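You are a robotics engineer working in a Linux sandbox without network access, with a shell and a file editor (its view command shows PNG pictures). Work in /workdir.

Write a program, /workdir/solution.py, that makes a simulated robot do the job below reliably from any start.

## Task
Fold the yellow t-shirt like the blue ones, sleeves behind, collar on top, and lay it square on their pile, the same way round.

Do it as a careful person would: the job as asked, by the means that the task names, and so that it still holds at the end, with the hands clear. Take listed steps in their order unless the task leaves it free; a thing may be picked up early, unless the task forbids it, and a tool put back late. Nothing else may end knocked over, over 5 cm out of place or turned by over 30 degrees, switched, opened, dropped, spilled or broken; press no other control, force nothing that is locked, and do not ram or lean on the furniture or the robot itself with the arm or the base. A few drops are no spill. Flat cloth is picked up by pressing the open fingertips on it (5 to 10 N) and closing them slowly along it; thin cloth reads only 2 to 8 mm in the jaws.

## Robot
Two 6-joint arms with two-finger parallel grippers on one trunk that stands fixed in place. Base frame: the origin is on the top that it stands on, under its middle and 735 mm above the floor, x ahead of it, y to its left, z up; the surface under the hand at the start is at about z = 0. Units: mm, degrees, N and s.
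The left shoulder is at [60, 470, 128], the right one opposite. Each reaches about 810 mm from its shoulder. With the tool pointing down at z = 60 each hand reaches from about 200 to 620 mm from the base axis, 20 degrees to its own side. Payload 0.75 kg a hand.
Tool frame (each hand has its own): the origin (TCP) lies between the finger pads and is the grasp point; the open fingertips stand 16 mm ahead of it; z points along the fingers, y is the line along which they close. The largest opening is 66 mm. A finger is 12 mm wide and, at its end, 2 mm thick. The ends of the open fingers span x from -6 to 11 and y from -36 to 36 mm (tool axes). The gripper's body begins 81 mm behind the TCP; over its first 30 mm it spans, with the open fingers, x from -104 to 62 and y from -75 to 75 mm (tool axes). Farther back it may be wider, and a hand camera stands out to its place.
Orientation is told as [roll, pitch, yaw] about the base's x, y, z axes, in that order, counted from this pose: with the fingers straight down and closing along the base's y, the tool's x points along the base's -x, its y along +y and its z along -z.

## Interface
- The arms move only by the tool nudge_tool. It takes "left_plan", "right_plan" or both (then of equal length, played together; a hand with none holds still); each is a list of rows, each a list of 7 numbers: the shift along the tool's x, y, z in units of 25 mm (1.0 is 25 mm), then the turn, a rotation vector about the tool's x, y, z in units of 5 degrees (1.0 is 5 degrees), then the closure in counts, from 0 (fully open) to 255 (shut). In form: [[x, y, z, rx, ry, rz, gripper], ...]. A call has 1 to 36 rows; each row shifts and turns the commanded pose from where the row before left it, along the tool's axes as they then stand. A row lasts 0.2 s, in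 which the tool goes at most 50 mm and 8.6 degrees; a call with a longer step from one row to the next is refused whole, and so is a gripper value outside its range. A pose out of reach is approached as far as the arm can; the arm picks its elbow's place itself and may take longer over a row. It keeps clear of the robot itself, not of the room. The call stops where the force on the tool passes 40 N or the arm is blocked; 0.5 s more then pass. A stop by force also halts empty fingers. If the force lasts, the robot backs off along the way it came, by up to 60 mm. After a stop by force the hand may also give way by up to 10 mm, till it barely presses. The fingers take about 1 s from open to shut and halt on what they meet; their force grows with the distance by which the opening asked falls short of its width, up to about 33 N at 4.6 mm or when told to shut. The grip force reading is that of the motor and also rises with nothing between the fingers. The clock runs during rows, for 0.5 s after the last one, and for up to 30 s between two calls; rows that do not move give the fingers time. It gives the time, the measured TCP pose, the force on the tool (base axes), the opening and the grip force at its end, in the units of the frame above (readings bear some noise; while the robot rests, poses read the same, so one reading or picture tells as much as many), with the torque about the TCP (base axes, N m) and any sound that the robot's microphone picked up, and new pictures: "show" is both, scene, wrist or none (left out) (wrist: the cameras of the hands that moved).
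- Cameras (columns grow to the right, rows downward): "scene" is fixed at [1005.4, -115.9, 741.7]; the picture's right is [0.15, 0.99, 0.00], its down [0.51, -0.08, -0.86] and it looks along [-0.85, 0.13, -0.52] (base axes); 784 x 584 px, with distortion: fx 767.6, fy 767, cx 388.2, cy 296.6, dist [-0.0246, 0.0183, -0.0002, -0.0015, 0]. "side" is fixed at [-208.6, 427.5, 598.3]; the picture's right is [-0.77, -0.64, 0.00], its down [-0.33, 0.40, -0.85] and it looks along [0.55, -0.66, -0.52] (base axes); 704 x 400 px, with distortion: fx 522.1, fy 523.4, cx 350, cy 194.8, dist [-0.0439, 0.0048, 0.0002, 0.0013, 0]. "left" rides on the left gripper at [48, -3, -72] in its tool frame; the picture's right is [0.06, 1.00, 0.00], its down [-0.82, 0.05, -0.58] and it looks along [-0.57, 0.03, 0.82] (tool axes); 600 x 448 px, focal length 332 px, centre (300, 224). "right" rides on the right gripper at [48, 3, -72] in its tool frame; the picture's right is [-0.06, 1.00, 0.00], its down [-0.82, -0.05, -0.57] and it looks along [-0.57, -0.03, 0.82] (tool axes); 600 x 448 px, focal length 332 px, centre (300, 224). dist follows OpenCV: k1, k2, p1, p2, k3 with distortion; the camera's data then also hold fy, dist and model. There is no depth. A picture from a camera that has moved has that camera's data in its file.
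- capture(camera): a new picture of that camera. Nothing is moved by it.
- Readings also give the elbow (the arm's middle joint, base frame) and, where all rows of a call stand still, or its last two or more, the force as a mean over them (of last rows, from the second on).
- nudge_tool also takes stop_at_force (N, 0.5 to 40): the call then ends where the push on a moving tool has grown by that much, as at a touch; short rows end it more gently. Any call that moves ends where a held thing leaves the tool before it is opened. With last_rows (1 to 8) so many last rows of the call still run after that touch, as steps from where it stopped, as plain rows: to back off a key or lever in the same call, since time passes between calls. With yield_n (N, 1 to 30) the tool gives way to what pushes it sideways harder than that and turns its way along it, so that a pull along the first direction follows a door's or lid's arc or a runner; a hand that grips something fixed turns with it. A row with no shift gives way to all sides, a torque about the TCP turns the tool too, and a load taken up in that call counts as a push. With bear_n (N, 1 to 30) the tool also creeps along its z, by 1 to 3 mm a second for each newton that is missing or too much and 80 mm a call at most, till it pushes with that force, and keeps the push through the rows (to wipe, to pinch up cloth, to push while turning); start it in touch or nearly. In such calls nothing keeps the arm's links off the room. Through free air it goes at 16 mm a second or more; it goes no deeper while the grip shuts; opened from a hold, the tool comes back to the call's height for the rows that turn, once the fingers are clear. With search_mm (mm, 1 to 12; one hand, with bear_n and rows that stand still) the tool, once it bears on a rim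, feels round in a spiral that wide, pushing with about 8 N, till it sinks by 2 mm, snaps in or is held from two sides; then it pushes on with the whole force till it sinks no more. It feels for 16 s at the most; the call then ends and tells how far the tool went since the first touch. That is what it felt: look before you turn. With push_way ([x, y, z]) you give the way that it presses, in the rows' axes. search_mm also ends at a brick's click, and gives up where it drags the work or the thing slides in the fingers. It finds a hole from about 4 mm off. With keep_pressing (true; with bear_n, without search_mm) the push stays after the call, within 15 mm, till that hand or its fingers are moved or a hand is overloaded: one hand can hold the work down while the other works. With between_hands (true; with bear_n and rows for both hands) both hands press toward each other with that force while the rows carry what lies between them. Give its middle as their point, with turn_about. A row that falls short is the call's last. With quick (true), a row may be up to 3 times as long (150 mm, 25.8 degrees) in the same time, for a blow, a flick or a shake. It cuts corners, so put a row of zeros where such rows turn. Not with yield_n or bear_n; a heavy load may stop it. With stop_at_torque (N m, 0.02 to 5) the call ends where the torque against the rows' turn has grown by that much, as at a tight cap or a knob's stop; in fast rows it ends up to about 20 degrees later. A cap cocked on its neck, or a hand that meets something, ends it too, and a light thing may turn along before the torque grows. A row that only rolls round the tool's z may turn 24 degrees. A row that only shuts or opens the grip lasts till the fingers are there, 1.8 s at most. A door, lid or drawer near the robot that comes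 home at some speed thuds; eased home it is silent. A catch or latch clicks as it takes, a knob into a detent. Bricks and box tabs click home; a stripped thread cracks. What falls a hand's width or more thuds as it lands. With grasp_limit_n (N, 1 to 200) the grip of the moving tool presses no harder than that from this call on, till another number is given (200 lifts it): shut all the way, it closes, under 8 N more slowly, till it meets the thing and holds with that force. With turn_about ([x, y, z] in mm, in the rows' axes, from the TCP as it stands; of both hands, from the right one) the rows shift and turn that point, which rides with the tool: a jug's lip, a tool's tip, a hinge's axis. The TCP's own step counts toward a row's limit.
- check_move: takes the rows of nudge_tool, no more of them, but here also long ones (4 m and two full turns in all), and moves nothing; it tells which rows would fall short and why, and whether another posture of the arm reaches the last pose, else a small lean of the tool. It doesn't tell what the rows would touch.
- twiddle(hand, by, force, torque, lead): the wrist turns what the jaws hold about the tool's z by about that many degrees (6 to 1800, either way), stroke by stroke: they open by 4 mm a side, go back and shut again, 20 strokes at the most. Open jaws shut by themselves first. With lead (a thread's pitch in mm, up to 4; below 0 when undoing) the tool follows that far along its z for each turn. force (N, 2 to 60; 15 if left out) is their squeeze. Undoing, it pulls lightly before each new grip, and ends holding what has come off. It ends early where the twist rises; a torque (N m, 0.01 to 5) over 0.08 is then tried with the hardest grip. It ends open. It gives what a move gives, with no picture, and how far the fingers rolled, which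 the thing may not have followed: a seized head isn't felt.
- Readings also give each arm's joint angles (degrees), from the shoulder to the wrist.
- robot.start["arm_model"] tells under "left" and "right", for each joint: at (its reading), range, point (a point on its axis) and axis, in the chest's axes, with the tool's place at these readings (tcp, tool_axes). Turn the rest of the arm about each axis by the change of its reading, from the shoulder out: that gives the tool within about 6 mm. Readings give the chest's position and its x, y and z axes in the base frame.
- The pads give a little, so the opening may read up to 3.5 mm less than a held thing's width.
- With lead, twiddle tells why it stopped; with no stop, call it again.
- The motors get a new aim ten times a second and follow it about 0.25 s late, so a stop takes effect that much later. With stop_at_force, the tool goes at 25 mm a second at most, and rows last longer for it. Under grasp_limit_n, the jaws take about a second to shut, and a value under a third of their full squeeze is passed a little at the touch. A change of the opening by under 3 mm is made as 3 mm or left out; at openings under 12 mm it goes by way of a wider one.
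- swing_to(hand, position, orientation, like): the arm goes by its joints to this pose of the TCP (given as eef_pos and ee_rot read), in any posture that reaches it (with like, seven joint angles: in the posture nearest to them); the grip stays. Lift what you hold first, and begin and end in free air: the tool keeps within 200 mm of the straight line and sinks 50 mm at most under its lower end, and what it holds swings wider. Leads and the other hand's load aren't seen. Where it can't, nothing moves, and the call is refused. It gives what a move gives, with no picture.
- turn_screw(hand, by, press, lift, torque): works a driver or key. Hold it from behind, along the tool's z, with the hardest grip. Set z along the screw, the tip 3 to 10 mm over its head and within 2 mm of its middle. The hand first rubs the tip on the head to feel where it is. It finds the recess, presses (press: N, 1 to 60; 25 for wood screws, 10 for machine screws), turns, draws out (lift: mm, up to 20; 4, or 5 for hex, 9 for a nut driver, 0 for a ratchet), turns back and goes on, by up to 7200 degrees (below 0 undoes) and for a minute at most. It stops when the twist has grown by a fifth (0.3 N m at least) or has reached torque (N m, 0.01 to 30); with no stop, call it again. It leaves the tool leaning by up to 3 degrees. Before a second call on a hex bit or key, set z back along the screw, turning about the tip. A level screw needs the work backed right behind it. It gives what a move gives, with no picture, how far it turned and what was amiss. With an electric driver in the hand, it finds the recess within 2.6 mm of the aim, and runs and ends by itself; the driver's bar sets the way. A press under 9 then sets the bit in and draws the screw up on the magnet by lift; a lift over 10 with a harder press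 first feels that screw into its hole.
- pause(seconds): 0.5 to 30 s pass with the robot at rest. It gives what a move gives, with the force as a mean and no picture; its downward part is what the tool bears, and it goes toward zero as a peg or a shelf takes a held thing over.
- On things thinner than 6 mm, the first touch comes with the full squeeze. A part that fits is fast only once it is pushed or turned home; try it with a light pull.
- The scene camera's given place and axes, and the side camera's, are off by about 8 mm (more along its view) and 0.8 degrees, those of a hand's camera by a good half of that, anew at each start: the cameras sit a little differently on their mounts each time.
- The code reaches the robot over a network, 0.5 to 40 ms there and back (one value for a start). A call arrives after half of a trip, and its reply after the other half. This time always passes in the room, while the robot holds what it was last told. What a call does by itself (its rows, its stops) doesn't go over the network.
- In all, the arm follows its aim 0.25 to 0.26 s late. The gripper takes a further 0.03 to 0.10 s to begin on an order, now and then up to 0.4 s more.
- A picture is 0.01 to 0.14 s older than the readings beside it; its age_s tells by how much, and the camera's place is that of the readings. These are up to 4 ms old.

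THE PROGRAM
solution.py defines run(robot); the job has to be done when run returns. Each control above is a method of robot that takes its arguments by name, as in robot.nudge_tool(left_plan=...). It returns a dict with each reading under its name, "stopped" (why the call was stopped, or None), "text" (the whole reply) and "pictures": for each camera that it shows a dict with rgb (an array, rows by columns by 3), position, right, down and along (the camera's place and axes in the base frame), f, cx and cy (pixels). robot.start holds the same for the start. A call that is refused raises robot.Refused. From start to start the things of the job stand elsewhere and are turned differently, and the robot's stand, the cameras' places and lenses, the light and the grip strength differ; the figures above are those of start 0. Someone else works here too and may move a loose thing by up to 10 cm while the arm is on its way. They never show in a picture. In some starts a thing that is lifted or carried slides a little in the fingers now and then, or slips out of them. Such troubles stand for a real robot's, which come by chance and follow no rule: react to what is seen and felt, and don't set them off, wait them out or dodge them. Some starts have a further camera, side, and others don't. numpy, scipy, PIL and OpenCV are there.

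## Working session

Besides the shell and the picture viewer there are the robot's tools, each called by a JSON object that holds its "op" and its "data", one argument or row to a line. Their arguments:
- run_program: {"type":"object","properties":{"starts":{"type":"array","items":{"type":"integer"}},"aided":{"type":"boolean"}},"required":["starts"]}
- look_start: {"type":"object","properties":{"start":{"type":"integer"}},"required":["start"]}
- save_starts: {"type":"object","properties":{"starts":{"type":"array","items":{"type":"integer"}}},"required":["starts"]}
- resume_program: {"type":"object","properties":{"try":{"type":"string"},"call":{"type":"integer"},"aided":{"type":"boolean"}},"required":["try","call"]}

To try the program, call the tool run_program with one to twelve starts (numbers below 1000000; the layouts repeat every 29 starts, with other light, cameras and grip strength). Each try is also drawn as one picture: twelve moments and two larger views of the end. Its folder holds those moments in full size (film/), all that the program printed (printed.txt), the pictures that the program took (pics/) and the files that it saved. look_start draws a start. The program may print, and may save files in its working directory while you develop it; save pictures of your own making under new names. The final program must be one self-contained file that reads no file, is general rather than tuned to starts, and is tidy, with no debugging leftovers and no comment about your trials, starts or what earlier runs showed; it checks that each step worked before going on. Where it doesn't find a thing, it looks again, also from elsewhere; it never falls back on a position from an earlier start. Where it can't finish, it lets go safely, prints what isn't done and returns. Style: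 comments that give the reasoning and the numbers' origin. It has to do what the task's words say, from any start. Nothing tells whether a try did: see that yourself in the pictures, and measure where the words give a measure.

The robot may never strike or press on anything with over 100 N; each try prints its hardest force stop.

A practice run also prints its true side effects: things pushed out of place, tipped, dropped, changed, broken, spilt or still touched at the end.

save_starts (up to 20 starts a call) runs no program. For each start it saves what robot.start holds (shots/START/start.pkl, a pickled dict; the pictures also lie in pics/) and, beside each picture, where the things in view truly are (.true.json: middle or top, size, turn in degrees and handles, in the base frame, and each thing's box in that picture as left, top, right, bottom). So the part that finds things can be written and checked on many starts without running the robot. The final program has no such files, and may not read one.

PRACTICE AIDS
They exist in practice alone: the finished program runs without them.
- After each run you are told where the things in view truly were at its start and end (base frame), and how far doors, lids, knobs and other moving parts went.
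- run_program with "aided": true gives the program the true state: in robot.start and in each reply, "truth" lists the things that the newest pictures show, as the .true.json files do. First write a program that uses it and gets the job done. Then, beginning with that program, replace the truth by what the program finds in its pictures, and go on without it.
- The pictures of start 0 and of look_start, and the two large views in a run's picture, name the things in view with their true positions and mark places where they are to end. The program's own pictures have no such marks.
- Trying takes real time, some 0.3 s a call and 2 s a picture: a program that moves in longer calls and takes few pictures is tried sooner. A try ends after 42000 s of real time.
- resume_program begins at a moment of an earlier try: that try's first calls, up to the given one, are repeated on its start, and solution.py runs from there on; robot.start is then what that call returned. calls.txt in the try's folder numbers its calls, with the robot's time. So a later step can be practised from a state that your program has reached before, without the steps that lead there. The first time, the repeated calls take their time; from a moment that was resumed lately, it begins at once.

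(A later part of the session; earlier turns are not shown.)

```bash
cd /workdir && cat src/h_run.py
```

```text
# -------------------------------------------------------------- inspection

COLLAR_SEAM, COLLAR_EDGE = 56.0, 42.0       # radii of the two half circles that border the collar's rib


def seams_and_creases(views, frame, height):
    """A top view of the packet, 1 mm a cell, in which seams and creases are dark lines, and which of its
    cells show plain cloth. It is made of the red light alone, in which the print looks like the cloth."""
    points = frame.grid(280, 300, 1.0)
    laid, quality = zip(*(project(view, np.dstack([view.colour[..., :2], view.shirt]), height, points) for view in views))
    best = np.argmax([np.mean(seen[40:-40, 40:-40] > 0) + 0.02 * seen.mean() for seen in quality])
    red, green, shirt = np.moveaxis(laid[best], -1, 0)
    plain = cv2.erode(np.uint8((shirt > 0.5) & (quality[best] > 0) & (red > green)), disc(2)) > 0
    around = cv2.GaussianBlur(red * plain, (0, 0), 7.0) / (cv2.GaussianBlur(np.float32(plain), (0, 0), 7.0) + 1e-3)
    return np.where(plain, red / (around + 0.02) - 1, 0).clip(-0.25, 0.25), plain, frame.local(points)


def find_collar(lines, uv):
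    """The middle of the collar's half circles."""
    du, dv = np.meshgrid(np.arange(-70, 71.0), np.arange(-70, 71.0))
    radius, lower = np.hypot(du, dv), dv < -15

    def ring(r):
        weights = np.exp(-((radius - r) / 2.5) ** 2) * lower
        return weights / weights.sum()

    pattern = ring((COLLAR_SEAM + COLLAR_EDGE) / 2) - (ring(COLLAR_SEAM) + ring(COLLAR_EDGE)) / 2
    match = cv2.filter2D(lines, -1, pattern, borderType=cv2.BORDER_CONSTANT)
    return uv[np.unravel_index(match.argmax(), match.shape)]


def deepest_crease(lines, where):
    """How dark the darkest straight line of 40 mm is."""
    du, dv = np.meshgrid(np.arange(-20, 21.0), np.arange(-20, 21.0))
    darkest = 0.0
    for c, s in heading(np.arange(0, 180, 15)).T:
        stroke = np.exp(-((du * s - dv * c) / 2.0) ** 2) * (np.hypot(du, dv) <= 20)
        darkest = max(darkest, -cv2.filter2D(lines * where, -1, stroke / stroke.sum()).min())
    return darkest


def silhouette(views):
    """The packet as seen from above. Taken just over the table, it includes what hangs down beside the pile."""
    return footprint(views, "shirt", 12.0, "shirt")


def faults(pile, views):
    """Measures the packet on the pile. Returns each fault as a share of what is allowed: 25 mm for
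    the size and the edges and 15 mm for what sticks out are the task's figures."""
    mask, top = silhouette(views), pile.height + 34
    if area(mask & pile.mask) < 0.5 * pile.area or area(footprint(views, "printed", top)) < 35 ** 2:
        raise Trouble("the shirt does not lie face up on the pile")
    packet = Block(mask, pile.frame.v)
    core, size = np.array([packet.width, packet.length]), np.array([pile.width, pile.length + 5])
    outline = pile.frame.local(rim(mask))
    beyond = np.array([outline.max(0), -outline.min(0)]) - size / 2
    lines, plain, uv = seams_and_creases(views, packet.frame, top)
    collar = find_collar(lines, uv)
    chest = (cv2.erode(np.uint8(plain), disc(10)) > 0) & (np.linalg.norm(uv - collar, axis=2) > COLLAR_SEAM + 10)
    blue = pile.frame.local(MAP_POINTS[footprint(views, "blue", pile.height) & (signed_distance(pile.mask) < 45)])
    return {"the collar is not in the middle": max(abs(collar[0]) / 22, abs(collar[1] - packet.reach[3]) / 35),
            "the pile has moved under the shirt": np.max(np.abs(blue) - size / 2, initial=0) / 20,
            "the shirt is not of the pile's size": np.abs([core[0] - size[0], *beyond.sum(0)]).max() / 25,
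            "the shirt's edges are off the pile's": np.abs(beyond).max() / 25,
            "something sticks out": max((packet.reach[:3] - core[[0, 1, 0]] / 2).max(), beyond.max() - 3) / 15,
            # The blue shirts, with their sloping shoulders, fill 0.9 of their rectangle.
            "the shirt is not square": max((0.9 - packet.fill) / 0.08, abs(pile.frame.u @ packet.frame.v) / 0.15),
            # The weave alone gives 0.05, a pleat 0.15 and more.
            "the shirt is not smooth": deepest_crease(lines, chest & (np.abs(uv) < core / 2 - 12).all(2)) / 0.15}


def worst_bulge(pile, mask, tucked):
    """Where the packet's sides bulge most, apart from the places (side, v) that are tucked in already:
    by how much, the side, where along it, and how far out its edge ought to be."""
    points, bulges = pile.frame.local(MAP_POINTS[mask]), []
    along = np.arange(15 - pile.length / 2, pile.length / 2 - 20, 4.0)
    for side in (-1, 1):
        out = np.array([np.max(side * points[np.abs(points[:, 1] - v) < 3, 0], initial=0) for v in along])
        edge = np.clip(np.percentile(out, 35), pile.width / 2 - 10, pile.width / 2)
        for done, v in tucked:
            out[(done == side) & (np.abs(along - v) < 38)] = 0
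        bulges.append((out.max() - edge, side, np.average(along, weights=np.exp((out - out.max()) / 3)), edge))
    return max(bulges)


def tuck_in(bench, bulge, side, v, edge):
    """Lifts what hangs over the pile's side and pushes it in under the chest, just over the pile's top.
    The fingers go 14 mm too far, since the cloth springs back."""
    pile, arms = bench.table.pile, bench.arms
    out, beside = max(edge + bulge, pile.width / 2) + 16, pile.width / 2 + 8
    plan = bench.plan([[poke(pile.frame.place((side * u, v)), pile.top + z, bearing(-side * pile.frame.u)) for u, z in (
        (out + 10, 90), (out, 15), (out, -8), (beside, 4), (beside, 10), (edge - 14, 10), (out, 14), (out + 10, 90))]],
        25.0, Table(bench.table.limits, pile, pushing=True))
    bench.go_to_start(plan)
    plan.follow(arms, 1, closure={hand: closure_for(40) for hand in plan.paths})
    plan.follow(arms, 4, step=10.0)
    plan.settle(arms)
    plan.follow(arms, 5, step=10.0)
    plan.settle(arms)
    plan.follow(arms)


def examine(bench, allowed, tucks=0):
    """Makes sure that the shirt lies neatly on the pile, and first tucks in its sides so many times at most."""
    pile = bench.table.pile
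    views = bench.eyes.inspect(pile.frame)
    shares, tucked = faults(pile, views), []
    while len(tucked) < tucks:
        mask = silhouette(views)
        bulge, side, v, edge = worst_bulge(pile, mask, tucked)
        # A tuck narrows the packet by some 5 mm, so a narrow one that passes is left alone.
        wide = Block(mask, pile.frame.v).width > pile.width - 12
        if not (8 if max(shares.values()) > allowed else 11 if wide else np.inf) < bulge < 35:
            break
        tucked.append((side, v))
        try:
            tuck_in(bench, bulge, side, v, edge)
        except Trouble:
            bench.let_go()
        views = bench.eyes.inspect(pile.frame)
        shares = faults(pile, views)
    if max(shares.values()) > allowed:
        raise Trouble(max(shares, key=shares.get))


# ----------------------------------------------------------------- the job

# The share of each limit that the attempts may use up. The first ones leave room for the
# cameras' error of some 4 mm; later, a result at the limit is better than yet another folding.
ALLOWANCES = (0.85, 0.9, 1.0, 1.1, 1.25, 1.5)
LAST_START = 7 * 3600       # seconds; an attempt that began later might not end in the time given


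def fold_and_stack(bench, allowed):
    if not bench.table:
        bench.get_ready()
    frame = open_out(bench)
    for side in (-1, 1):
        frame = fold_side(bench, frame, side)
    fold_in_half(bench, frame.v)
    stack(bench, frame.v)
    examine(bench, allowed, 4)
    if not pile_is_home(bench):
        bring_back(bench)
        examine(bench, allowed + 0.4)       # only to see that nothing has shifted


def run(robot):
    bench, began, undone = Bench(robot), time.monotonic(), []

    def succeeds(step, *arguments):
        """Runs a step. After a trouble, notes what is not done and lets go. A ValueError
        comes from an outline so odd that it lacks the part to be measured."""
        try:
            step(*arguments)
            return True
        except (Trouble, ValueError, robot.Refused) as trouble:
            undone.append(str(trouble))
            with contextlib.suppress(robot.Refused):
                bench.let_go()
            return False

    for allowed in ALLOWANCES:
        undone.clear()
        if succeeds(fold_and_stack, bench, allowed) or time.monotonic() - began > LAST_START:
            break
    if undone and not pile_is_home(bench):
        succeeds(bring_back, bench)
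    if not pile_is_home(bench, 45):
        undone.append("the pile is not back in its place")
    succeeds(travel, bench.arms, {hand: REST_POSE for hand in HANDS})
    print("Not done: " + "; ".join(undone) if undone else "The shirt is folded and lies on the pile.")
```

```bash
cd /workdir && cat src/g_pile.py && cat dev/harness.py && cat dev/asym.py
```

```text
# --------------------------------------------------------- sliding the pile
# A packet keeps its shape only while both hands hold it, and the pile may stand beyond one
# hand's reach. Then the pile is slid to where both reach it, and back again with the shirt on it.

# Pushes: the side that leads (degrees from the collar), the way's length, and how far the pile turns on it.
PUSHES = np.array(list(itertools.product((0, 90, 180, 270), (15, 25, 35, 50, 65, 80, 100, 125, 150, 175, 200, 230, 260),
                                         (-40, -32, -25, -19, -14, -10, -6, -3, 0, 3, 6, 10, 14, 19, 25, 32, 40))), float)
SQUARE = np.array(list(itertools.product(np.linspace(-0.5, 0.5, 5), repeat=2)))


def placed(centres, directions, points):
    """Where points (u, v) lie on the table for many frames at once."""
    v = np.moveaxis(heading(directions), 0, -1)[..., None, :]
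    points = np.asarray(points, float)
    return centres[..., None, :] + points[:, :1] * v[..., ::-1] * [1, -1] + points[:, 1:] * v


def pushes(table, centre, direction, room):
    """All pushes from this place of the pile: their costs, the ways of the fingertips and their bearings,
    and the pile's middles and bearings at the end. room: the top view of the distance to obstacles."""
    pile = table.pile
    side, length, turned = PUSHES.T[..., None]
    directions = direction + turned * np.linspace(0, 1, 7)
    steps = np.moveaxis(heading((directions[:, 1:] + directions[:, :-1]) / 2 + side) * length / 6, 0, -1)
    centres = centre + np.cumsum(np.pad(steps, ((0, 0), (1, 0), (0, 0))), axis=1)
    # The pile goes square to the pushed face, and turns the faster the farther from its middle it is pushed.
    depth, breadth = np.where(side % 180, pile.width, pile.length) / 2, np.where(side % 180, pile.length, pile.width) / 2
    # Its friction acts as if at a radius of 135 mm, or 173 lengthwise. The open fingertips span 33 mm to each side.
    lever = np.where(side % 180, 135, 173) ** 2 * np.radians(turned) / length
    aside = np.clip(lever, 48 - breadth, breadth - 48)
    ahead = np.moveaxis(heading(directions + side), 0, -1)
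    fingers = centres - depth[..., None] * ahead + aside[..., None] * ahead[..., ::-1] * [1, -1]
    edges = placed(centres, directions, SQUARE * [pile.width, pile.length])
    clear = np.minimum(sample(room, edges), table.inside(edges) + 10).min(2)
    cost = 1 + (length / 300 + (turned / 40) ** 2 + IMPOSSIBLE * (np.abs(lever - aside) > 10))[:, 0]
    cost += (short_of(clear.min(1), min(15, clear[0, 0])) / 3) ** 2 + (short_of(clear[:, -1], 15) / 8) ** 2
    # The hand comes down 30 mm behind the pile, and its wrist leans farther back.
    behind = fingers - 30 * ahead
    cost += (short_of(sample(room, behind[:, 0]), 45) / 6) ** 2 + (short_of(free_room(behind).min(1), 65) / 6) ** 2
    cost += np.min([reach_cost(hand, fingers - 60 * ahead).max(1) for hand in HANDS], axis=0) / 3
    return cost, fingers, directions + side, centres[:, -1], directions[:, -1]


def poke(xy, z, way):
    """A stop at which the open fingers, side by side, touch a place from behind. They lean so that only
    their tips touch. A fingertip's side lies 7 mm from its middle."""
    return stop(xy - 7 * heading(way), z, way - 90, 0, EXACT, 25)


def pushing_stops(fingers, ways):
    """At 14 mm up the fingers push the lowest shirt, and the others ride on it."""
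    def behind(i, back, z):
        return poke(fingers[i] - back * heading(ways[i]), z, ways[i])

    return [behind(0, 28, HOVER + 20), behind(0, 24, 30), behind(0, 22, 14)] + \
        [behind(i, 0, 14) for i in range(len(fingers))] + [behind(-1, 25, 18), behind(-1, 35, HOVER + 20)]


def pushing_plan(bench, room, judge):
    """The first of up to three pushes that bring the pile to the best place (a beam search), and
    the frame that it should end in. judge: the cost of the pile's middles and bearings."""
    table = Table(bench.table.limits, bench.table.pile, pushing=True)
    cost, fingers, ways, centres, directions = pushes(table, table.pile.frame.origin, bearing(table.pile.frame.v), room)
    total = cost + judge(centres, directions)
    # A row for each place reached: the number of the first push, the cost so far, x, y and the bearing.
    reached, promise = np.c_[np.arange(len(cost)), cost, centres, directions], total.copy()
    for _ in range(2):
        # Of places that lie close together only the best goes on, so that detours are tried too.
        reached = reached[np.argsort(promise + 5 * reached[:, 1])]
        kept, onward = np.sort(np.unique(np.rint(reached[:, 2:] / [45, 45, 14]), axis=0, return_index=True)[1])[:70], []
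        for first, spent, x, y, direction in reached[kept]:
            cost, _, _, *ends = pushes(table, np.array([x, y]), direction, room)
            onward.append(np.c_[np.full(len(cost), first), spent + cost, ends[0], ends[1]])
        reached = np.vstack(onward)
        promise = reached[:, 1] + judge(reached[:, 2:4], reached[:, 4])
        np.minimum.at(total, reached[:, 0].astype(int), promise)
    for i in np.argsort(total)[:10]:
        plan = bench.plan([pushing_stops(fingers[i], ways[i])], 25.0, table)
        if plan.cost < AWKWARD:
            return plan, Frame(centres[i], heading(directions[i]))
    raise Trouble("no hand can get behind the pile")


def push(bench, judge):
    """Pushes the pile once, with the shirt if that lies on it, and finds it again."""
    pile, loaded = bench.table.pile, bench.on_pile()
    bench.home = bench.home or pile.frame
    # Where the pile stood at first there is room for it, however close that is to an arm's plate.
    stood = (np.abs(bench.home.local(MAP_POINTS)) < [pile.width / 2 + 8, pile.length / 2 + 8]).all(2)
    room = np.maximum(free_room(MAP_POINTS), np.where(stood, 15, -np.inf))
    plan, end = pushing_plan(bench, room if loaded else np.minimum(room, signed_distance(bench.mask)), judge)
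    arms = bench.arms
    bench.go_to_start(plan)
    try:
        plan.follow(arms, 2)
        plan.settle(arms)
        plan.follow(arms, -3, step=15.0)
        plan.follow(arms)
    except Trouble:
        bench.let_go()
    bench.find_pile(bench.eyes.inspect(end), end.v + pile.frame.v, "cloth" if loaded else "blue")
    if loaded:
        bench.mask = pile.mask


def laying_cost(centres, directions):
    """How awkward it is for the two hands to lay the packet on a pile in these frames."""
    cost = (near_bearing(directions, 0, 180) / 22) ** 4
    # Beside the shoulders a hand needs room to tuck them in.
    cost = cost + (short_of(free_room(placed(centres, directions, [(-140, 80), (140, 80)])).min(-1), 65) / 4) ** 2
    for hand in HANDS:
        held = np.where((np.cos(np.radians(directions)) * SIDE[hand] > 0)[..., None, None],
                        *(placed(centres, directions, [(u, -105), (u, 125)]) for u in (-70, 70)))
        cost = cost + (reach_cost(hand, held) + (short_of(free_room(held), 70) / 8) ** 2
                       + (short_of(held[..., 0], 60) / 10) ** 2).sum(-1)
    return 2 * np.sqrt(cost)


def distance_from(home, centres, directions):
    """How far a pile in these frames is from its place, in mm; a degree counts as 2.5 mm."""
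    return np.hypot(np.linalg.norm(centres - home.origin, axis=-1), 2.5 * near_bearing(directions - bearing(home.v), 0))


def pile_is_home(bench, near=20.0):
    frame = bench.home and bench.table.pile.frame
    return not frame or distance_from(bench.home, frame.origin, bearing(frame.v)) < near


def bring_back(bench):
    """Slides the pile back to within 20 mm of where it stood. After a few pushes, more of the 50 mm
    that the task allows will do."""
    def judge(centres, directions):       # the last 15 mm are not worth another push
        return np.hypot(distance_from(bench.home, centres, directions), 20) / 3

    bench.look(bench.table.pile.height)
    for near in (20, 20, 24, 28, 32, 34, 36, 36):
        try:
            push(bench, judge)
        except Trouble:
            bench.let_go()
        if pile_is_home(bench, near):
            return


def make_room(bench):
    """Slides the pile aside if it stands where the shirt has to be spread. Tells whether it did."""
    pile = bench.table.pile

    def in_the_way(centres, directions):
        return short_of(np.abs(placed(centres, directions, SQUARE * [pile.width, pile.length])[..., 1]).min(-1), 190) / 6

    if bench.on_pile():
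        # Taken off the pile, a packet falls any way, and to sort it out the hands need 110 mm on that side.
        crowded = bench.is_packet() and np.abs(MAP_POINTS[pile.mask][:, 1]).min() < 110
    else:
        # Beyond this cost, a hand misses a sleeve or a corner of the hem.
        crowded = lay_spots(bench.table, BODY_WIDTH - 10, BODY_LENGTH - 15, SLANTS + against(pile), True)[0][0] > 30
    if crowded:
        push(bench, in_the_way)
    return crowded


def feel_top(bench):
    """Touches the pile to learn its height better than the pictures tell it."""
    pile, arms = bench.table.pile, bench.arms
    plan = bench.plan([approach(pile.frame.origin, bearing(pile.frame.v), pile.top + 8)])
    bench.go_to_start(plan)
    plan.follow(arms, 2)
    plan.follow(arms)
    hand, = plan.paths
    arms.still({hand: 0}, 12, bear_n=4.0)
    pile.top = np.clip(tips(arms)[hand][2], pile.height, pile.height + 20)
    plan.retreat(arms, 0)


def stack(bench, forward):
    """Turns the packet over onto the pile, which is first brought within easy reach."""
    pile = bench.table.pile
    for attempt in range(6):
        if laying_cost(pile.frame.origin, bearing(pile.frame.v)) < 16 + 4 * attempt \
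                and turning_plan(bench, forward, 32).cost < AWKWARD:
            break
        push(bench, laying_cost)
    feel_top(bench)

    def act(bite):
        bench.find_pile(bench.eyes.inspect(pile.frame), pile.frame.v)
        plan = turning_plan(bench, forward, bite + 8)
        # With under 5 mm in the fingers a side flap is not held and falls open; that is worth a second try.
        bench.pinch(plan, bite + 24, least=5.0 if bite == BITES[0] else EMPTY)
        plan.follow(bench.arms, PINCHED + 3)
        plan.settle(bench.arms)       # meanwhile it stops swinging
        bench.lay_down(plan)

    until_done(bench, act, bench.on_pile, "the packet could not be picked up", 12.0)
# ---- development harness
import os, pickle, time, re, sys
T0=time.time()
START=int(re.search(r'start(\d+)',os.getcwd()).group(1)) if re.search(r'start(\d+)',os.getcwd()) else -1
def log(*a):
    with open('log.txt','a') as f: print(*a,file=f)
np.set_printoptions(precision=1,suppress=True,linewidth=200)
class Spy:
    def __init__(s,robot): s.r=robot; s.start=robot.start; s.Refused=robot.Refused; s.n=0; s.truth=robot.start.get('truth'); s.t=0
    def __getattr__(s,name):
        def f(**kw):
            t=time.time(); r=getattr(s.r,name)(**kw); s.n+=1
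            if r.get('truth'): s.truth=r['truth']
            if name!='capture':
                hs=[h for h in HANDS if h+'_plan' in kw]
                odd=[x[:150] for x in r['text'].split('\n') if not re.match(r'(stops so far|t:|left_|right_|chest|(left|right) joints allow)',x)]
                log(f"  c{s.n} t={r['t']} (+{r['t']-s.t:.1f} sim, {time.time()-t:.0f} real)",len(kw.get(hs[0]+'_plan')) if hs else name,{k:v for k,v in kw.items() if 'plan' not in k} or '',*[f"{h[0]}:{np.round(r[h+'_eef_pos']).astype(int).tolist()} F{np.round(r[h+'_ft_force']).astype(int).tolist()} w{r[h+'_width']}" for h in hs],odd or '')
                s.t=r['t']
            return r
        return f
def shirt_truth(robot):
    return ([t for t in robot.truth or [] if 'yellow' in t['name']] or [None])[0]
def save_top(name,colour):
    cv2.imwrite(name+'.jpg',np.clip(colour[::-1,::-1,::-1]*215,0,255).astype(np.uint8))
def snap(robot,tag,cams=('scene','side')):
    for c in cams:
        r=robot.capture(camera=c); cv2.imwrite(f's{robot.n:03d}_{tag}_{c}.jpg',np.asarray(r['pictures'][c]['rgb'])[...,::-1])
    t=shirt_truth(robot)
    log(tag,'call',robot.n,{k:t[k] for k in ('own_corners','neck','lies_open','top_z')} if t else '')
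def dump(name,obj):
    pickle.dump(obj,open(name+'.pkl','wb'))
def vdump(name,views): dump(name,[{k:x for k,x in v.__dict__.items() if k not in('colour','printed','shirt','blue','cloth')} for v in views])
def vload(name):
    out=[]
    for d in pickle.load(open(name,'rb')):
        v=View.__new__(View); v.__dict__.update(d); mark_colours(v); out.append(v)
    return out
def setup(robot,fresh=False):
    robot=Spy(robot); arms=Arms(robot); eyes=Eyes(arms); f=f'/workdir/cal/{START}.pkl'
    if os.path.exists(f) and not fresh:
        arms.zero_error,arms.mount_error,eyes.fingers=pickle.load(open(f,'rb'))
        arms.closure={h:0 if arms.width(h)>20 else 255 for h in HANDS}
    else:
        t=time.process_time(); views=eyes.calibrate(); log('calib',len(views),time.process_time()-t,arms.zero_error,arms.mount_error)
        os.makedirs('/workdir/cal',exist_ok=True); pickle.dump((arms.zero_error,arms.mount_error,eyes.fingers),open(f,'wb')); vdump('calviews',views)
    return robot,arms,eyes
import traceback
def instrument(robot):
    look,plan,unlike,pinch,let_go=Bench.look,Bench.plan,Bench.unlike,Bench.pinch,Bench.let_go; n=[0]; G=globals()
    def look2(s,height=4.0,views=None):
        views=views or s.eyes.survey(); n[0]+=1; stage=sys._getframe(1).f_code.co_name
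        if stage=='until_done': stage=sys._getframe(2).f_code.co_name
        vdump(f'v_{n[0]:02d}_{stage}',views); look(s,height,views); b=Block(s.mask); t=shirt_truth(robot)
        log('LOOK',n[0],stage,'call',robot.n,'area',round(area(s.mask)/100),'print',round(area(s.printed)/100),'block',round(b.width),round(b.length),b.reach.round(),round(b.fill,2),t and [np.int32(t['corners']).tolist(),np.int32(t['neck']).tolist(),t['top_z']])
    def pinch2(s,p,*a,**k):
        log('PLAN',round(p.cost),{h:w[0,:2].round() for h,w in p.stops.items()})
        try: pinch(s,p,*a,**k)
        finally: log('PINCH',*[f"{h[0]} w{s.arms.width(h)} tip{tips(s.arms)[h].round()} tilt{np.degrees(np.arcsin(s.arms.pose(h)[1][2,:2])).round()} el{s.arms.joints(h)[2]:.0f}" for h in p.paths])
    def unlike2(s,h,xy): r=unlike(s,h,xy); log('UNLIKE',round(r,2)); return r
    def let_go2(s): log('TROUBLE',repr(sys.exc_info()[1]),[f.name for f in traceback.extract_tb(sys.exc_info()[2])]); let_go(s)
    Bench.look,Bench.unlike,Bench.pinch,Bench.let_go=look2,unlike2,pinch2,let_go2
    def wrap(name,show):
        f=G[name]
        def g(*a,**k): t=time.process_time(); r=f(*a,**k); log(name.upper(),show(r),f'({time.process_time()-t:.1f}s)'); return r
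        G[name]=g
    fr=lambda f:f'{f.origin.round()} {bearing(f.v):.0f}'
    wrap('fit_flat',lambda r:f'{fr(r[0])} {r[1]:.1f}'); wrap('pull_taut',round); wrap('hang_and_lay',fr); wrap('fetch',str); wrap('loose_ends',lambda r:np.round(r).tolist())
    wrap('pushing_plan',lambda r:f'{list(r[0].paths)} cost {r[0].cost:.0f} to {fr(r[1])}'); wrap('turning_plan',lambda r:round(r.cost))
    fp=Bench.find_pile
    def fp2(s,views,*a):
        fp(s,views,*a)
        if len(views)==3: log('FOUND',fr(s.table.pile.frame),'TRUE',blue(robot))
    Bench.find_pile=fp2
def cached_bench(robot):
    robot,arms,eyes=setup(robot); instrument(robot); b=Bench(robot); b.arms,b.eyes=arms,eyes
    views=eyes.survey(); close=eyes.inspect(Pile(views).frame.origin); vdump('v_pile',close); b.table=Table(table_limits(views),Pile(close)); p=b.table.pile
    log('PILE',p.frame.origin.round(),round(bearing(p.frame.v)),p.width,p.length,p.height,b.table.limits.tolist()); return robot,b
def blue(robot):
    return [(np.int32(t['centre']).tolist(),round(near_bearing(t['yaw']+90,0))) for t in robot.truth or [] if 'blue' in t['name']]
def true_result(robot):
    t=shirt_truth(robot); b=[x for x in robot.truth or [] if 'blue' in x['name']]
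    if not t or not b: return
    b=max(b,key=lambda x:x['centre'][2]); F=Frame(b['centre'][:2],heading(b['yaw']+90))
    log('TRUTH in pile frame',{k:np.int32(np.c_[F.local(np.reshape(t[k],(-1,3))[:,:2]),np.reshape(t[k],(-1,3))[:,2]]).tolist() for k in('corners','own_corners','neck','centre') if k in t},{k:t[k] for k in t if k in('size','top_z','lies_open','yaw')})
import sys; sys.path.insert(0,'/workdir/dev')
from tri import *
def edges(P,v): q=P[np.abs(P[:,1]-v)<3,0]; return np.array([q.min(),q.max()]) if len(q) else np.array([np.nan]*2)
R=[]
for run in sys.argv[1:]:
  for a in attempts(run):
    m=footprint(vload(a['strip']),'shirt',4.); b=Block(m,a['fwd']); P=b.frame.local(MAP_POINTS[m]); p=pile_of(a['d'],a['laid'])
    grips,_=edge_grips(b.lower_corners(),b.frame.origin,24); g=b.frame.local([x for x,_ in grips])
    out=np.abs(g[:,0]); goals=np.clip(crease(p,0)-20,out+2,out+20)*[-1,1]
    m2=footprint(vload(a['packet']),'shirt',12.); k=Block(m2,a['fwd']); c=b.frame.local(k.lower_corners()); fold=bearing(c[1]-c[0]); K=b.frame.local(MAP_POINTS[m2])
    s=silhouette(vload(f"{a['d']}/v_laid{a['laid']}.pkl")); S=p.frame.local(MAP_POINTS[s])*[-1,1]; v0=S[:,1].min()
    t=re.search(r"TRUTH in pile frame (\{.*?\})",a['post']); t=eval(t[1]) if t else None
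    if not t: continue
    C=np.array(t['corners'])[:,:2]*[-1,1]; low=C[np.argsort(C[:,1])[:2]]; low=low[np.argsort(low[:,0])]; F=Frame(low.mean(0),across(low[1]-low[0])); neck=-t['neck'][0][0]-low[:,0].mean()
    hem=np.array(t['own_corners'])[:2,:2]*[-1,1]-low.mean(0); hem=hem[np.argsort(hem[:,0])]
    u0=edges(S,v0+25).mean(); mid=np.array([edges(S,v0+v) for v in range(110,170,4)]); mid=np.array([mid[:,0].min(),mid[:,1].max()])-u0; sh=edges(S,S[:,1].max()-32)-u0
    r=dict(name=run[1:]+'/'+a['name'],B=int(against(p)==180),g=g,shift=goals-g[:,0],fold=fold,neck=neck,hem=hem,mid=mid,sh=sh,u0=u0,strip=np.array([edges(P,v) for v in(-190,-100,0,100,165)]),pk=np.array([edges(K,v) for v in(40,100,160)])); R.append(r)
    print(r['name'].ljust(9),r['B'],'g',np.int32(g[:,0]),'dv',int(g[1,1]-g[0,1]),'sh',np.int32(r['shift']),'fold %4.1f'%fold,'| neck',int(neck),'hem',np.int32(hem[:,0]),'mid',np.int32(mid),'sh',np.int32(sh),'u0',int(u0))
pickle.dump(R,open('dev/asym.pkl','wb'))
```

```bash
cd /workdir && cat src/d_grip.py
```

```text
# ----------------------------------------------------------- fingertip paths

SHUT = 255
# How closely a stop's pitch and its closing direction are kept.
LOOSE, EASY, FIRM, LEVEL, EXACT = (0.3, 0.3), (1, 1), (4, 4), (100, 12), (100, 100)


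def stop(xy, z, closing, pitch=0.0, firmness=LOOSE, lean=0.0):
    """A point on a path of the fingertips. The fingers close along the compass bearing closing; with
    a pitch they also point that way, by so many degrees from straight down, with a lean to its left."""
    return np.array([xy[0], xy[1], z, closing, pitch, lean, *np.log(firmness)])


def stop_axes(point):
    return turn(Z, point[3] - 90) @ turn(X, point[4]) @ turn(Y, point[5]) @ FINGERS_DOWN


# How the tool may depart from a stop's axes to reach it: lean (about the closing direction,
# which keeps both tips level), pitch and closing direction, each with the hand either way round.
TILTS = (-70, -57, -45, -34, -24, -15, -7, 0, 7, 15, 24, 34, 45, 57, 70)
DEPARTURES = np.array(list(itertools.product(TILTS, TILTS, (-45, -22, 0, 22, 45))), float)
DEPARTURE_AXES = [turn(Z, DEPARTURES[:, 2] + flip) @ turn(Y, DEPARTURES[:, 0]) @ turn(X, DEPARTURES[:, 1])
                  for flip in (0, 180)]
AWKWARD, IMPOSSIBLE = 300.0, 1000.0       # costs of a plan
FENCE_OUT, FENCE_UP = 70.0, 300.0


def short_of(value, wanted):
    return np.maximum(wanted - value, 0)


def postures(hand, point, table, other_arm):
    """The best joint angles that bring the fingertips to a stop, and their costs."""
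    found = []
    for departure in DEPARTURE_AXES:
        axes = stop_axes(point) @ departure
        q = inverse(hand, point[:3] - TIP * axes[..., 2], axes)
        cost = (DEPARTURES / 30) ** 2 @ [0.6 + abs(point[5]) / 5, *np.exp(point[6:])]
        # Pitched more, one open fingertip stands so high that the cloth slides through under it.
        cost += IMPOSSIBLE * (np.abs(DEPARTURES[:, 1]) > 7) * (point[6] > np.log(LEVEL[0] / 2))
        # Near a straight elbow the joints' friction reads as tens of newtons and stops the arm.
        cost += (short_of(q[:, 2], 55) / 12) ** 2 + (short_of(slack(q), 12) / 6) ** 2 + IMPOSSIBLE * (slack(q) < 3)
        best = np.argsort(cost)[:160]
        found.append((q[best], cost[best]))
    q, cost = (np.concatenate(column) for column in zip(*found))
    fingertips, balls = np.split(arm_balls(hand, q)[:, :-5], [1], axis=1)
    room, over_table = gap(balls, np.vstack([table.balls, other_arm])), (balls[..., 2] - balls[..., 3]).min(1)
    room = np.minimum(room, gap(fingertips, FIXED_BALLS) - 8)
    # Furniture or a railing may stand close by, so low down the arm stays over the table.
    fenced = np.maximum(table.inside(balls[..., :2]) + FENCE_OUT, balls[..., 2] - FENCE_UP) - balls[..., 3]
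    room = np.minimum(room, fenced.min(1))
    cost += (short_of(room, 35) / 10) ** 2 + (short_of(over_table, 16) / 6) ** 2
    return q, cost + IMPOSSIBLE * ((room < 5) | (over_table < 8))


def cheapest_path(hand, points, table, other_arm, start):
    """One posture for each point, chosen for the whole path at once (dynamic programming),
    so that no wrist joint runs into its end with the cloth in the hand."""
    stages = [postures(hand, point, table, balls) for point, balls in zip(points, other_arm)]
    if start is not None:
        stages[0] = start[None], np.zeros(1)
    total, back = stages[0][1], []
    for (before, _), (q, cost) in zip(stages, stages[1:]):
        change = (before ** 2).sum(1)[:, None] + (q ** 2).sum(1) - 2 * before @ q.T
        ways = total[:, None] + change / 20 ** 2 + IMPOSSIBLE * (change > 75 ** 2)
        back.append(ways.argmin(0))
        total = ways.min(0) + cost
    chosen = [total.argmin()]
    for pointers in back[::-1]:
        chosen.append(pointers[chosen[-1]])
    return np.array([q[i] for (q, _), i in zip(stages, chosen[::-1])]), total.min()


def tip_of(hand, q):
    p, axes = forward(hand, q)
    return p + TIP * axes[..., 2]


class Plan:
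    """Joint paths that take one or both hands' fingertips through lists of stops, together.
    A hand without stops is taken to rest. start: the joint angles at the first stops, if given."""

    def __init__(self, stops, table, start=None, spacing=40.0):
        self.stops = {hand: np.array(way) for hand, way in stops.items()}
        lengths = np.max([np.linalg.norm(np.diff(way[:, :5] * [1, 1, 1, 2, 2], axis=0), axis=1)
                          for way in self.stops.values()], axis=0)
        self.marks = np.r_[0, np.cumsum(np.maximum(np.ceil(lengths / spacing), 1))].astype(int)
        points = {hand: np.stack([np.interp(np.arange(self.marks[-1] + 1), self.marks, column) for column in way.T], 1)
                  for hand, way in self.stops.items()}
        self.cost = np.inf
        for order in itertools.permutations(stops):
            other = OTHER[order[0]]
            # The hand that is planned first leaves room for an upright other hand.
            others = [np.array([[*(p[:3] + UP * up), 40] for up in (50, 110, 180)]) for p in points[other]] \
                if other in stops else [arm_balls(other, REST_POSE)] * (self.marks[-1] + 1)
            paths, costs = {}, {}
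            # If the second hand then finds no room, the first one gives way in a second round.
            for again in range(len(order)):
                if not again or IMPOSSIBLE <= costs[order[1]] and costs[order[0]] < IMPOSSIBLE:
                    for hand in order:
                        paths[hand], costs[hand] = cheapest_path(hand, points[hand], table, others, start and start[hand])
                        others = arm_balls(hand, paths[hand])
            if sum(costs.values()) < self.cost:
                self.paths, self.cost = paths, sum(costs.values())
        self.done = 0

    def follow(self, arms, upto=-1, **options):
        """Moves on to the stop of that number. If cloth slips or a row falls a little short, the
        call ends early; the move then goes on from there, and the next look shows what came of it."""
        end = self.marks[upto]
        for _ in range(4):
            ahead = {hand: path[min(self.done + 1, end):end + 1] for hand, path in self.paths.items()}
            if arms.play(ahead, **options):
                self.done = end
                return
            if arms.met_something():
                break
            misses = np.max([np.linalg.norm(tip_of(hand, path[self.done:end + 1]) - tip_of(hand, arms.joints(hand)), axis=1)
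                             for hand, path in self.paths.items()], axis=0)
            if misses[-1] < 15:
                self.done = end
                return
            self.done += misses.argmin()
        raise Trouble("a hand could not follow its path")

    def retreat(self, arms, upto):
        """Goes back the way it came, which is known to be free."""
        arms.play({hand: path[self.marks[upto]:self.done + 1][::-1] for hand, path in self.paths.items()})
        self.done = self.marks[upto]

    def settle(self, arms, within=2.5):
        """Friction leaves the hands some mm short after a move; up to two more take that out."""
        goals = {hand: path[self.done] for hand, path in self.paths.items()}
        for _ in range(2):
            if max(np.linalg.norm(tip_of(h, q) - tip_of(h, arms.joints(h))) for h, q in goals.items()) > within:
                arms.play({hand: [q] for hand, q in goals.items()})


# ---------------------------------------------------------------- gripping

def closure_for(opening):
    return int(round(255 * (1 - opening / 66.0)))


HOVER = 110.0
PINCHED = 3       # the number of the stop at which a plan that begins with approach() has the cloth


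def approach(xy, closing, z=0.0):
    """The stops down to a pinch, with both fingertips level."""
    return [stop(xy, z + up, closing, 0, firmness)
            for up, firmness in ((HOVER, FIRM), (35, LEVEL), (14, LEVEL), (3, LEVEL))]


def withdrawal(xy, z, closing, pitch, away):
    """The stops at which cloth is let go and the fingers are drawn off it, by away (mm in x and y)
    as far as there is room for that."""
    away = away * np.clip((free_room(xy + away) - 45) / 30, 0, 1)
    return [stop(xy, z, closing, pitch, FIRM), stop(xy + away, z + 35, closing, pitch, EASY),
            stop(xy + away, z + HOVER - 10, closing, pitch * 0.6)]


LET_GO = -3       # the number of the stop at which a plan that ends with withdrawal() lets go
EMPTY = 1.0       # mm; shut fingers read less with nothing in them, and about 2 or more with cloth


class Bench:
    """The robot at its table, with what it saw there last."""

    def __init__(self, robot):
        self.arms = Arms(robot)
        self.eyes = Eyes(self.arms)
        self.table = self.mask = self.outline = self.printed = self.height = None
        self.home = None        # where the pile stood before it was first pushed

    def get_ready(self):
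        views = self.eyes.calibrate() + self.eyes.survey()
        close = self.eyes.inspect(Pile(views).frame)
        self.table = Table(table_limits(views[-4:]), Pile(close))

    def look(self, height=4.0, views=None):
        """Finds the shirt, whose outline lies at this height, and the pile, which may have been moved."""
        views = views or self.eyes.survey()
        if area(footprint(views, "shirt", height)) < 90 ** 2:
            views = views + self.eyes.tour_round()
        self.mask, self.height = footprint(views, "shirt", height), height
        if area(self.mask) < 90 ** 2:
            raise Trouble("the yellow shirt is not in view")
        pile = self.table.pile
        if area(footprint(views, "blue", pile.height)) > 0.9 * pile.area:
            self.find_pile(views, pile.frame.v)
        # Pinches are chosen on this outline; a fingertip comes down 10 mm outside it and needs the bare table.
        free = self.mask & (self.table.room > 18) & (self.table.inside(MAP_POINTS) > 12)
        self.outline = rim(free if area(free) > 60 ** 2 else self.mask)
        self.printed = footprint(views, "printed", height)

    def find_pile(self, views, forward, kind="blue"):
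        self.table.pile.find(views, forward, kind)
        self.table = Table(self.table.limits, self.table.pile)

    def face_up(self):
        return area(self.printed) > 35 ** 2

    def on_pile(self):
        return area(self.mask & self.table.pile.mask) > 90 ** 2

    def is_packet(self):
        return area(self.mask) < 1.8 * self.table.pile.area

    def plan(self, ways, spacing=25.0, table=None):
        """The cheapest way to share one or two lists of stops between the hands."""
        return min((Plan(dict(zip(hands, ways)), table or self.table, spacing=spacing)
                    for hands in itertools.permutations(HANDS, len(ways))), key=lambda plan: plan.cost)

    def unlike(self, hand, xy):
        """The share of the surroundings of a place that this hand's camera sees otherwise than at
        the last look. Near the outline the cloth's thickness misleads, so that is left out."""
        view, = self.eyes.mark([self.arms.shoot(hand)])
        seen, quality = project(view, view.shirt, self.height)
        judged = (quality > 0) & (np.linalg.norm(MAP_POINTS - xy, axis=2) < 70) & (np.abs(signed_distance(self.mask)) > 12)
        return ((seen > 0.5) != self.mask)[judged].sum() / max(judged.sum(), 500)

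    def go_to_start(self, plan):
        if plan.cost >= IMPOSSIBLE:
            raise Trouble("the shirt is out of reach")
        travel(self.arms, {hand: plan.paths[hand][0] if hand in plan.paths else REST_POSE for hand in HANDS}, HOVER - 10)

    def pinch(self, plan, opening, look=True, least=EMPTY):
        """Presses the open fingertips on the cloth with 7 N, as the task says, and closes them.
        look: first makes sure that the shirt still lies as it did at the last look.
        least: the thickness of cloth that each hand has to hold."""
        arms = self.arms
        self.go_to_start(plan)
        if look and max(self.unlike(hand, way[0, :2]) for hand, way in plan.stops.items()) > 0.3:
            raise Trouble("the shirt has been moved")
        ajar = {hand: closure_for(opening) for hand in plan.paths}
        plan.follow(arms, 1, closure=ajar)
        plan.follow(arms, 2)
        plan.settle(arms)
        plan.follow(arms, PINCHED)
        arms.still(ajar, 2, bear_n=7.0)
        arms.still({hand: SHUT for hand in ajar}, bear_n=7.0)
        if min(arms.width(hand) for hand in ajar) < least:
            plan.retreat(arms, PINCHED - 1)       # on the table, the fingers would jam as they open
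            arms.still({hand: closure_for(25) for hand in ajar})
            plan.retreat(arms, 0)
            raise Trouble("a pinch came up empty")

    def lay_down(self, plan, opening=22.0):
        """Goes on to the plan's end. The fingers open only a little, so that they do not sweep the cloth."""
        plan.follow(self.arms, LET_GO)
        plan.settle(self.arms, 4.0)
        self.arms.still({hand: closure_for(opening) for hand in plan.paths})
        plan.follow(self.arms)

    def let_go(self):
        """After a trouble: lowers what the hands still hold, opens them and lifts them clear."""
        arms = self.arms

        def level(hands, z):
            goals = {}
            for hand in hands:
                p, axes = arms.pose(hand)
                goal = at(p, z + (self.table.pile.height if self.table and sample(self.table.room, p[:2]) < 30 else 0))
                if slack(inverse(hand, goal, axes)) > -10:
                    goals[hand] = goal, axes
            return goals and arms.line(goals)

        shut = [hand for hand in HANDS if arms.closure[hand] == SHUT]
        level([hand for hand in shut if arms.pose(hand)[0][2] > 120 and arms.width(hand) >= EMPTY], 80.0)
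        if shut:
            arms.still({hand: closure_for(25) for hand in shut})
        level([hand for hand in HANDS if arms.pose(hand)[0][2] < HOVER], HOVER + TIP)


def tips(arms):
    return {hand: tip_of(hand, arms.joints(hand)) for hand in HANDS}


def pull_taut(arms, widest, force=5.0):
    """Draws the hands apart, in turn, until the cloth between them pulls back. Returns their distance."""
    for hand in itertools.islice(itertools.cycle(HANDS), 8):
        before = tips(arms)
        outward = unit(at(before[hand] - before[OTHER[hand]]))
        way = [float(v) for v in outward @ arms.pose(hand)[1]]
        arms.still({hand: SHUT}, 12, bear_n=force, push_way=way)
        after = tips(arms)
        apart = np.linalg.norm(after["left"] - after["right"])
        if (after[hand] - before[hand]) @ outward < 8 or apart > widest or min(map(arms.width, HANDS)) < EMPTY / 2:
            break
    return apart
```

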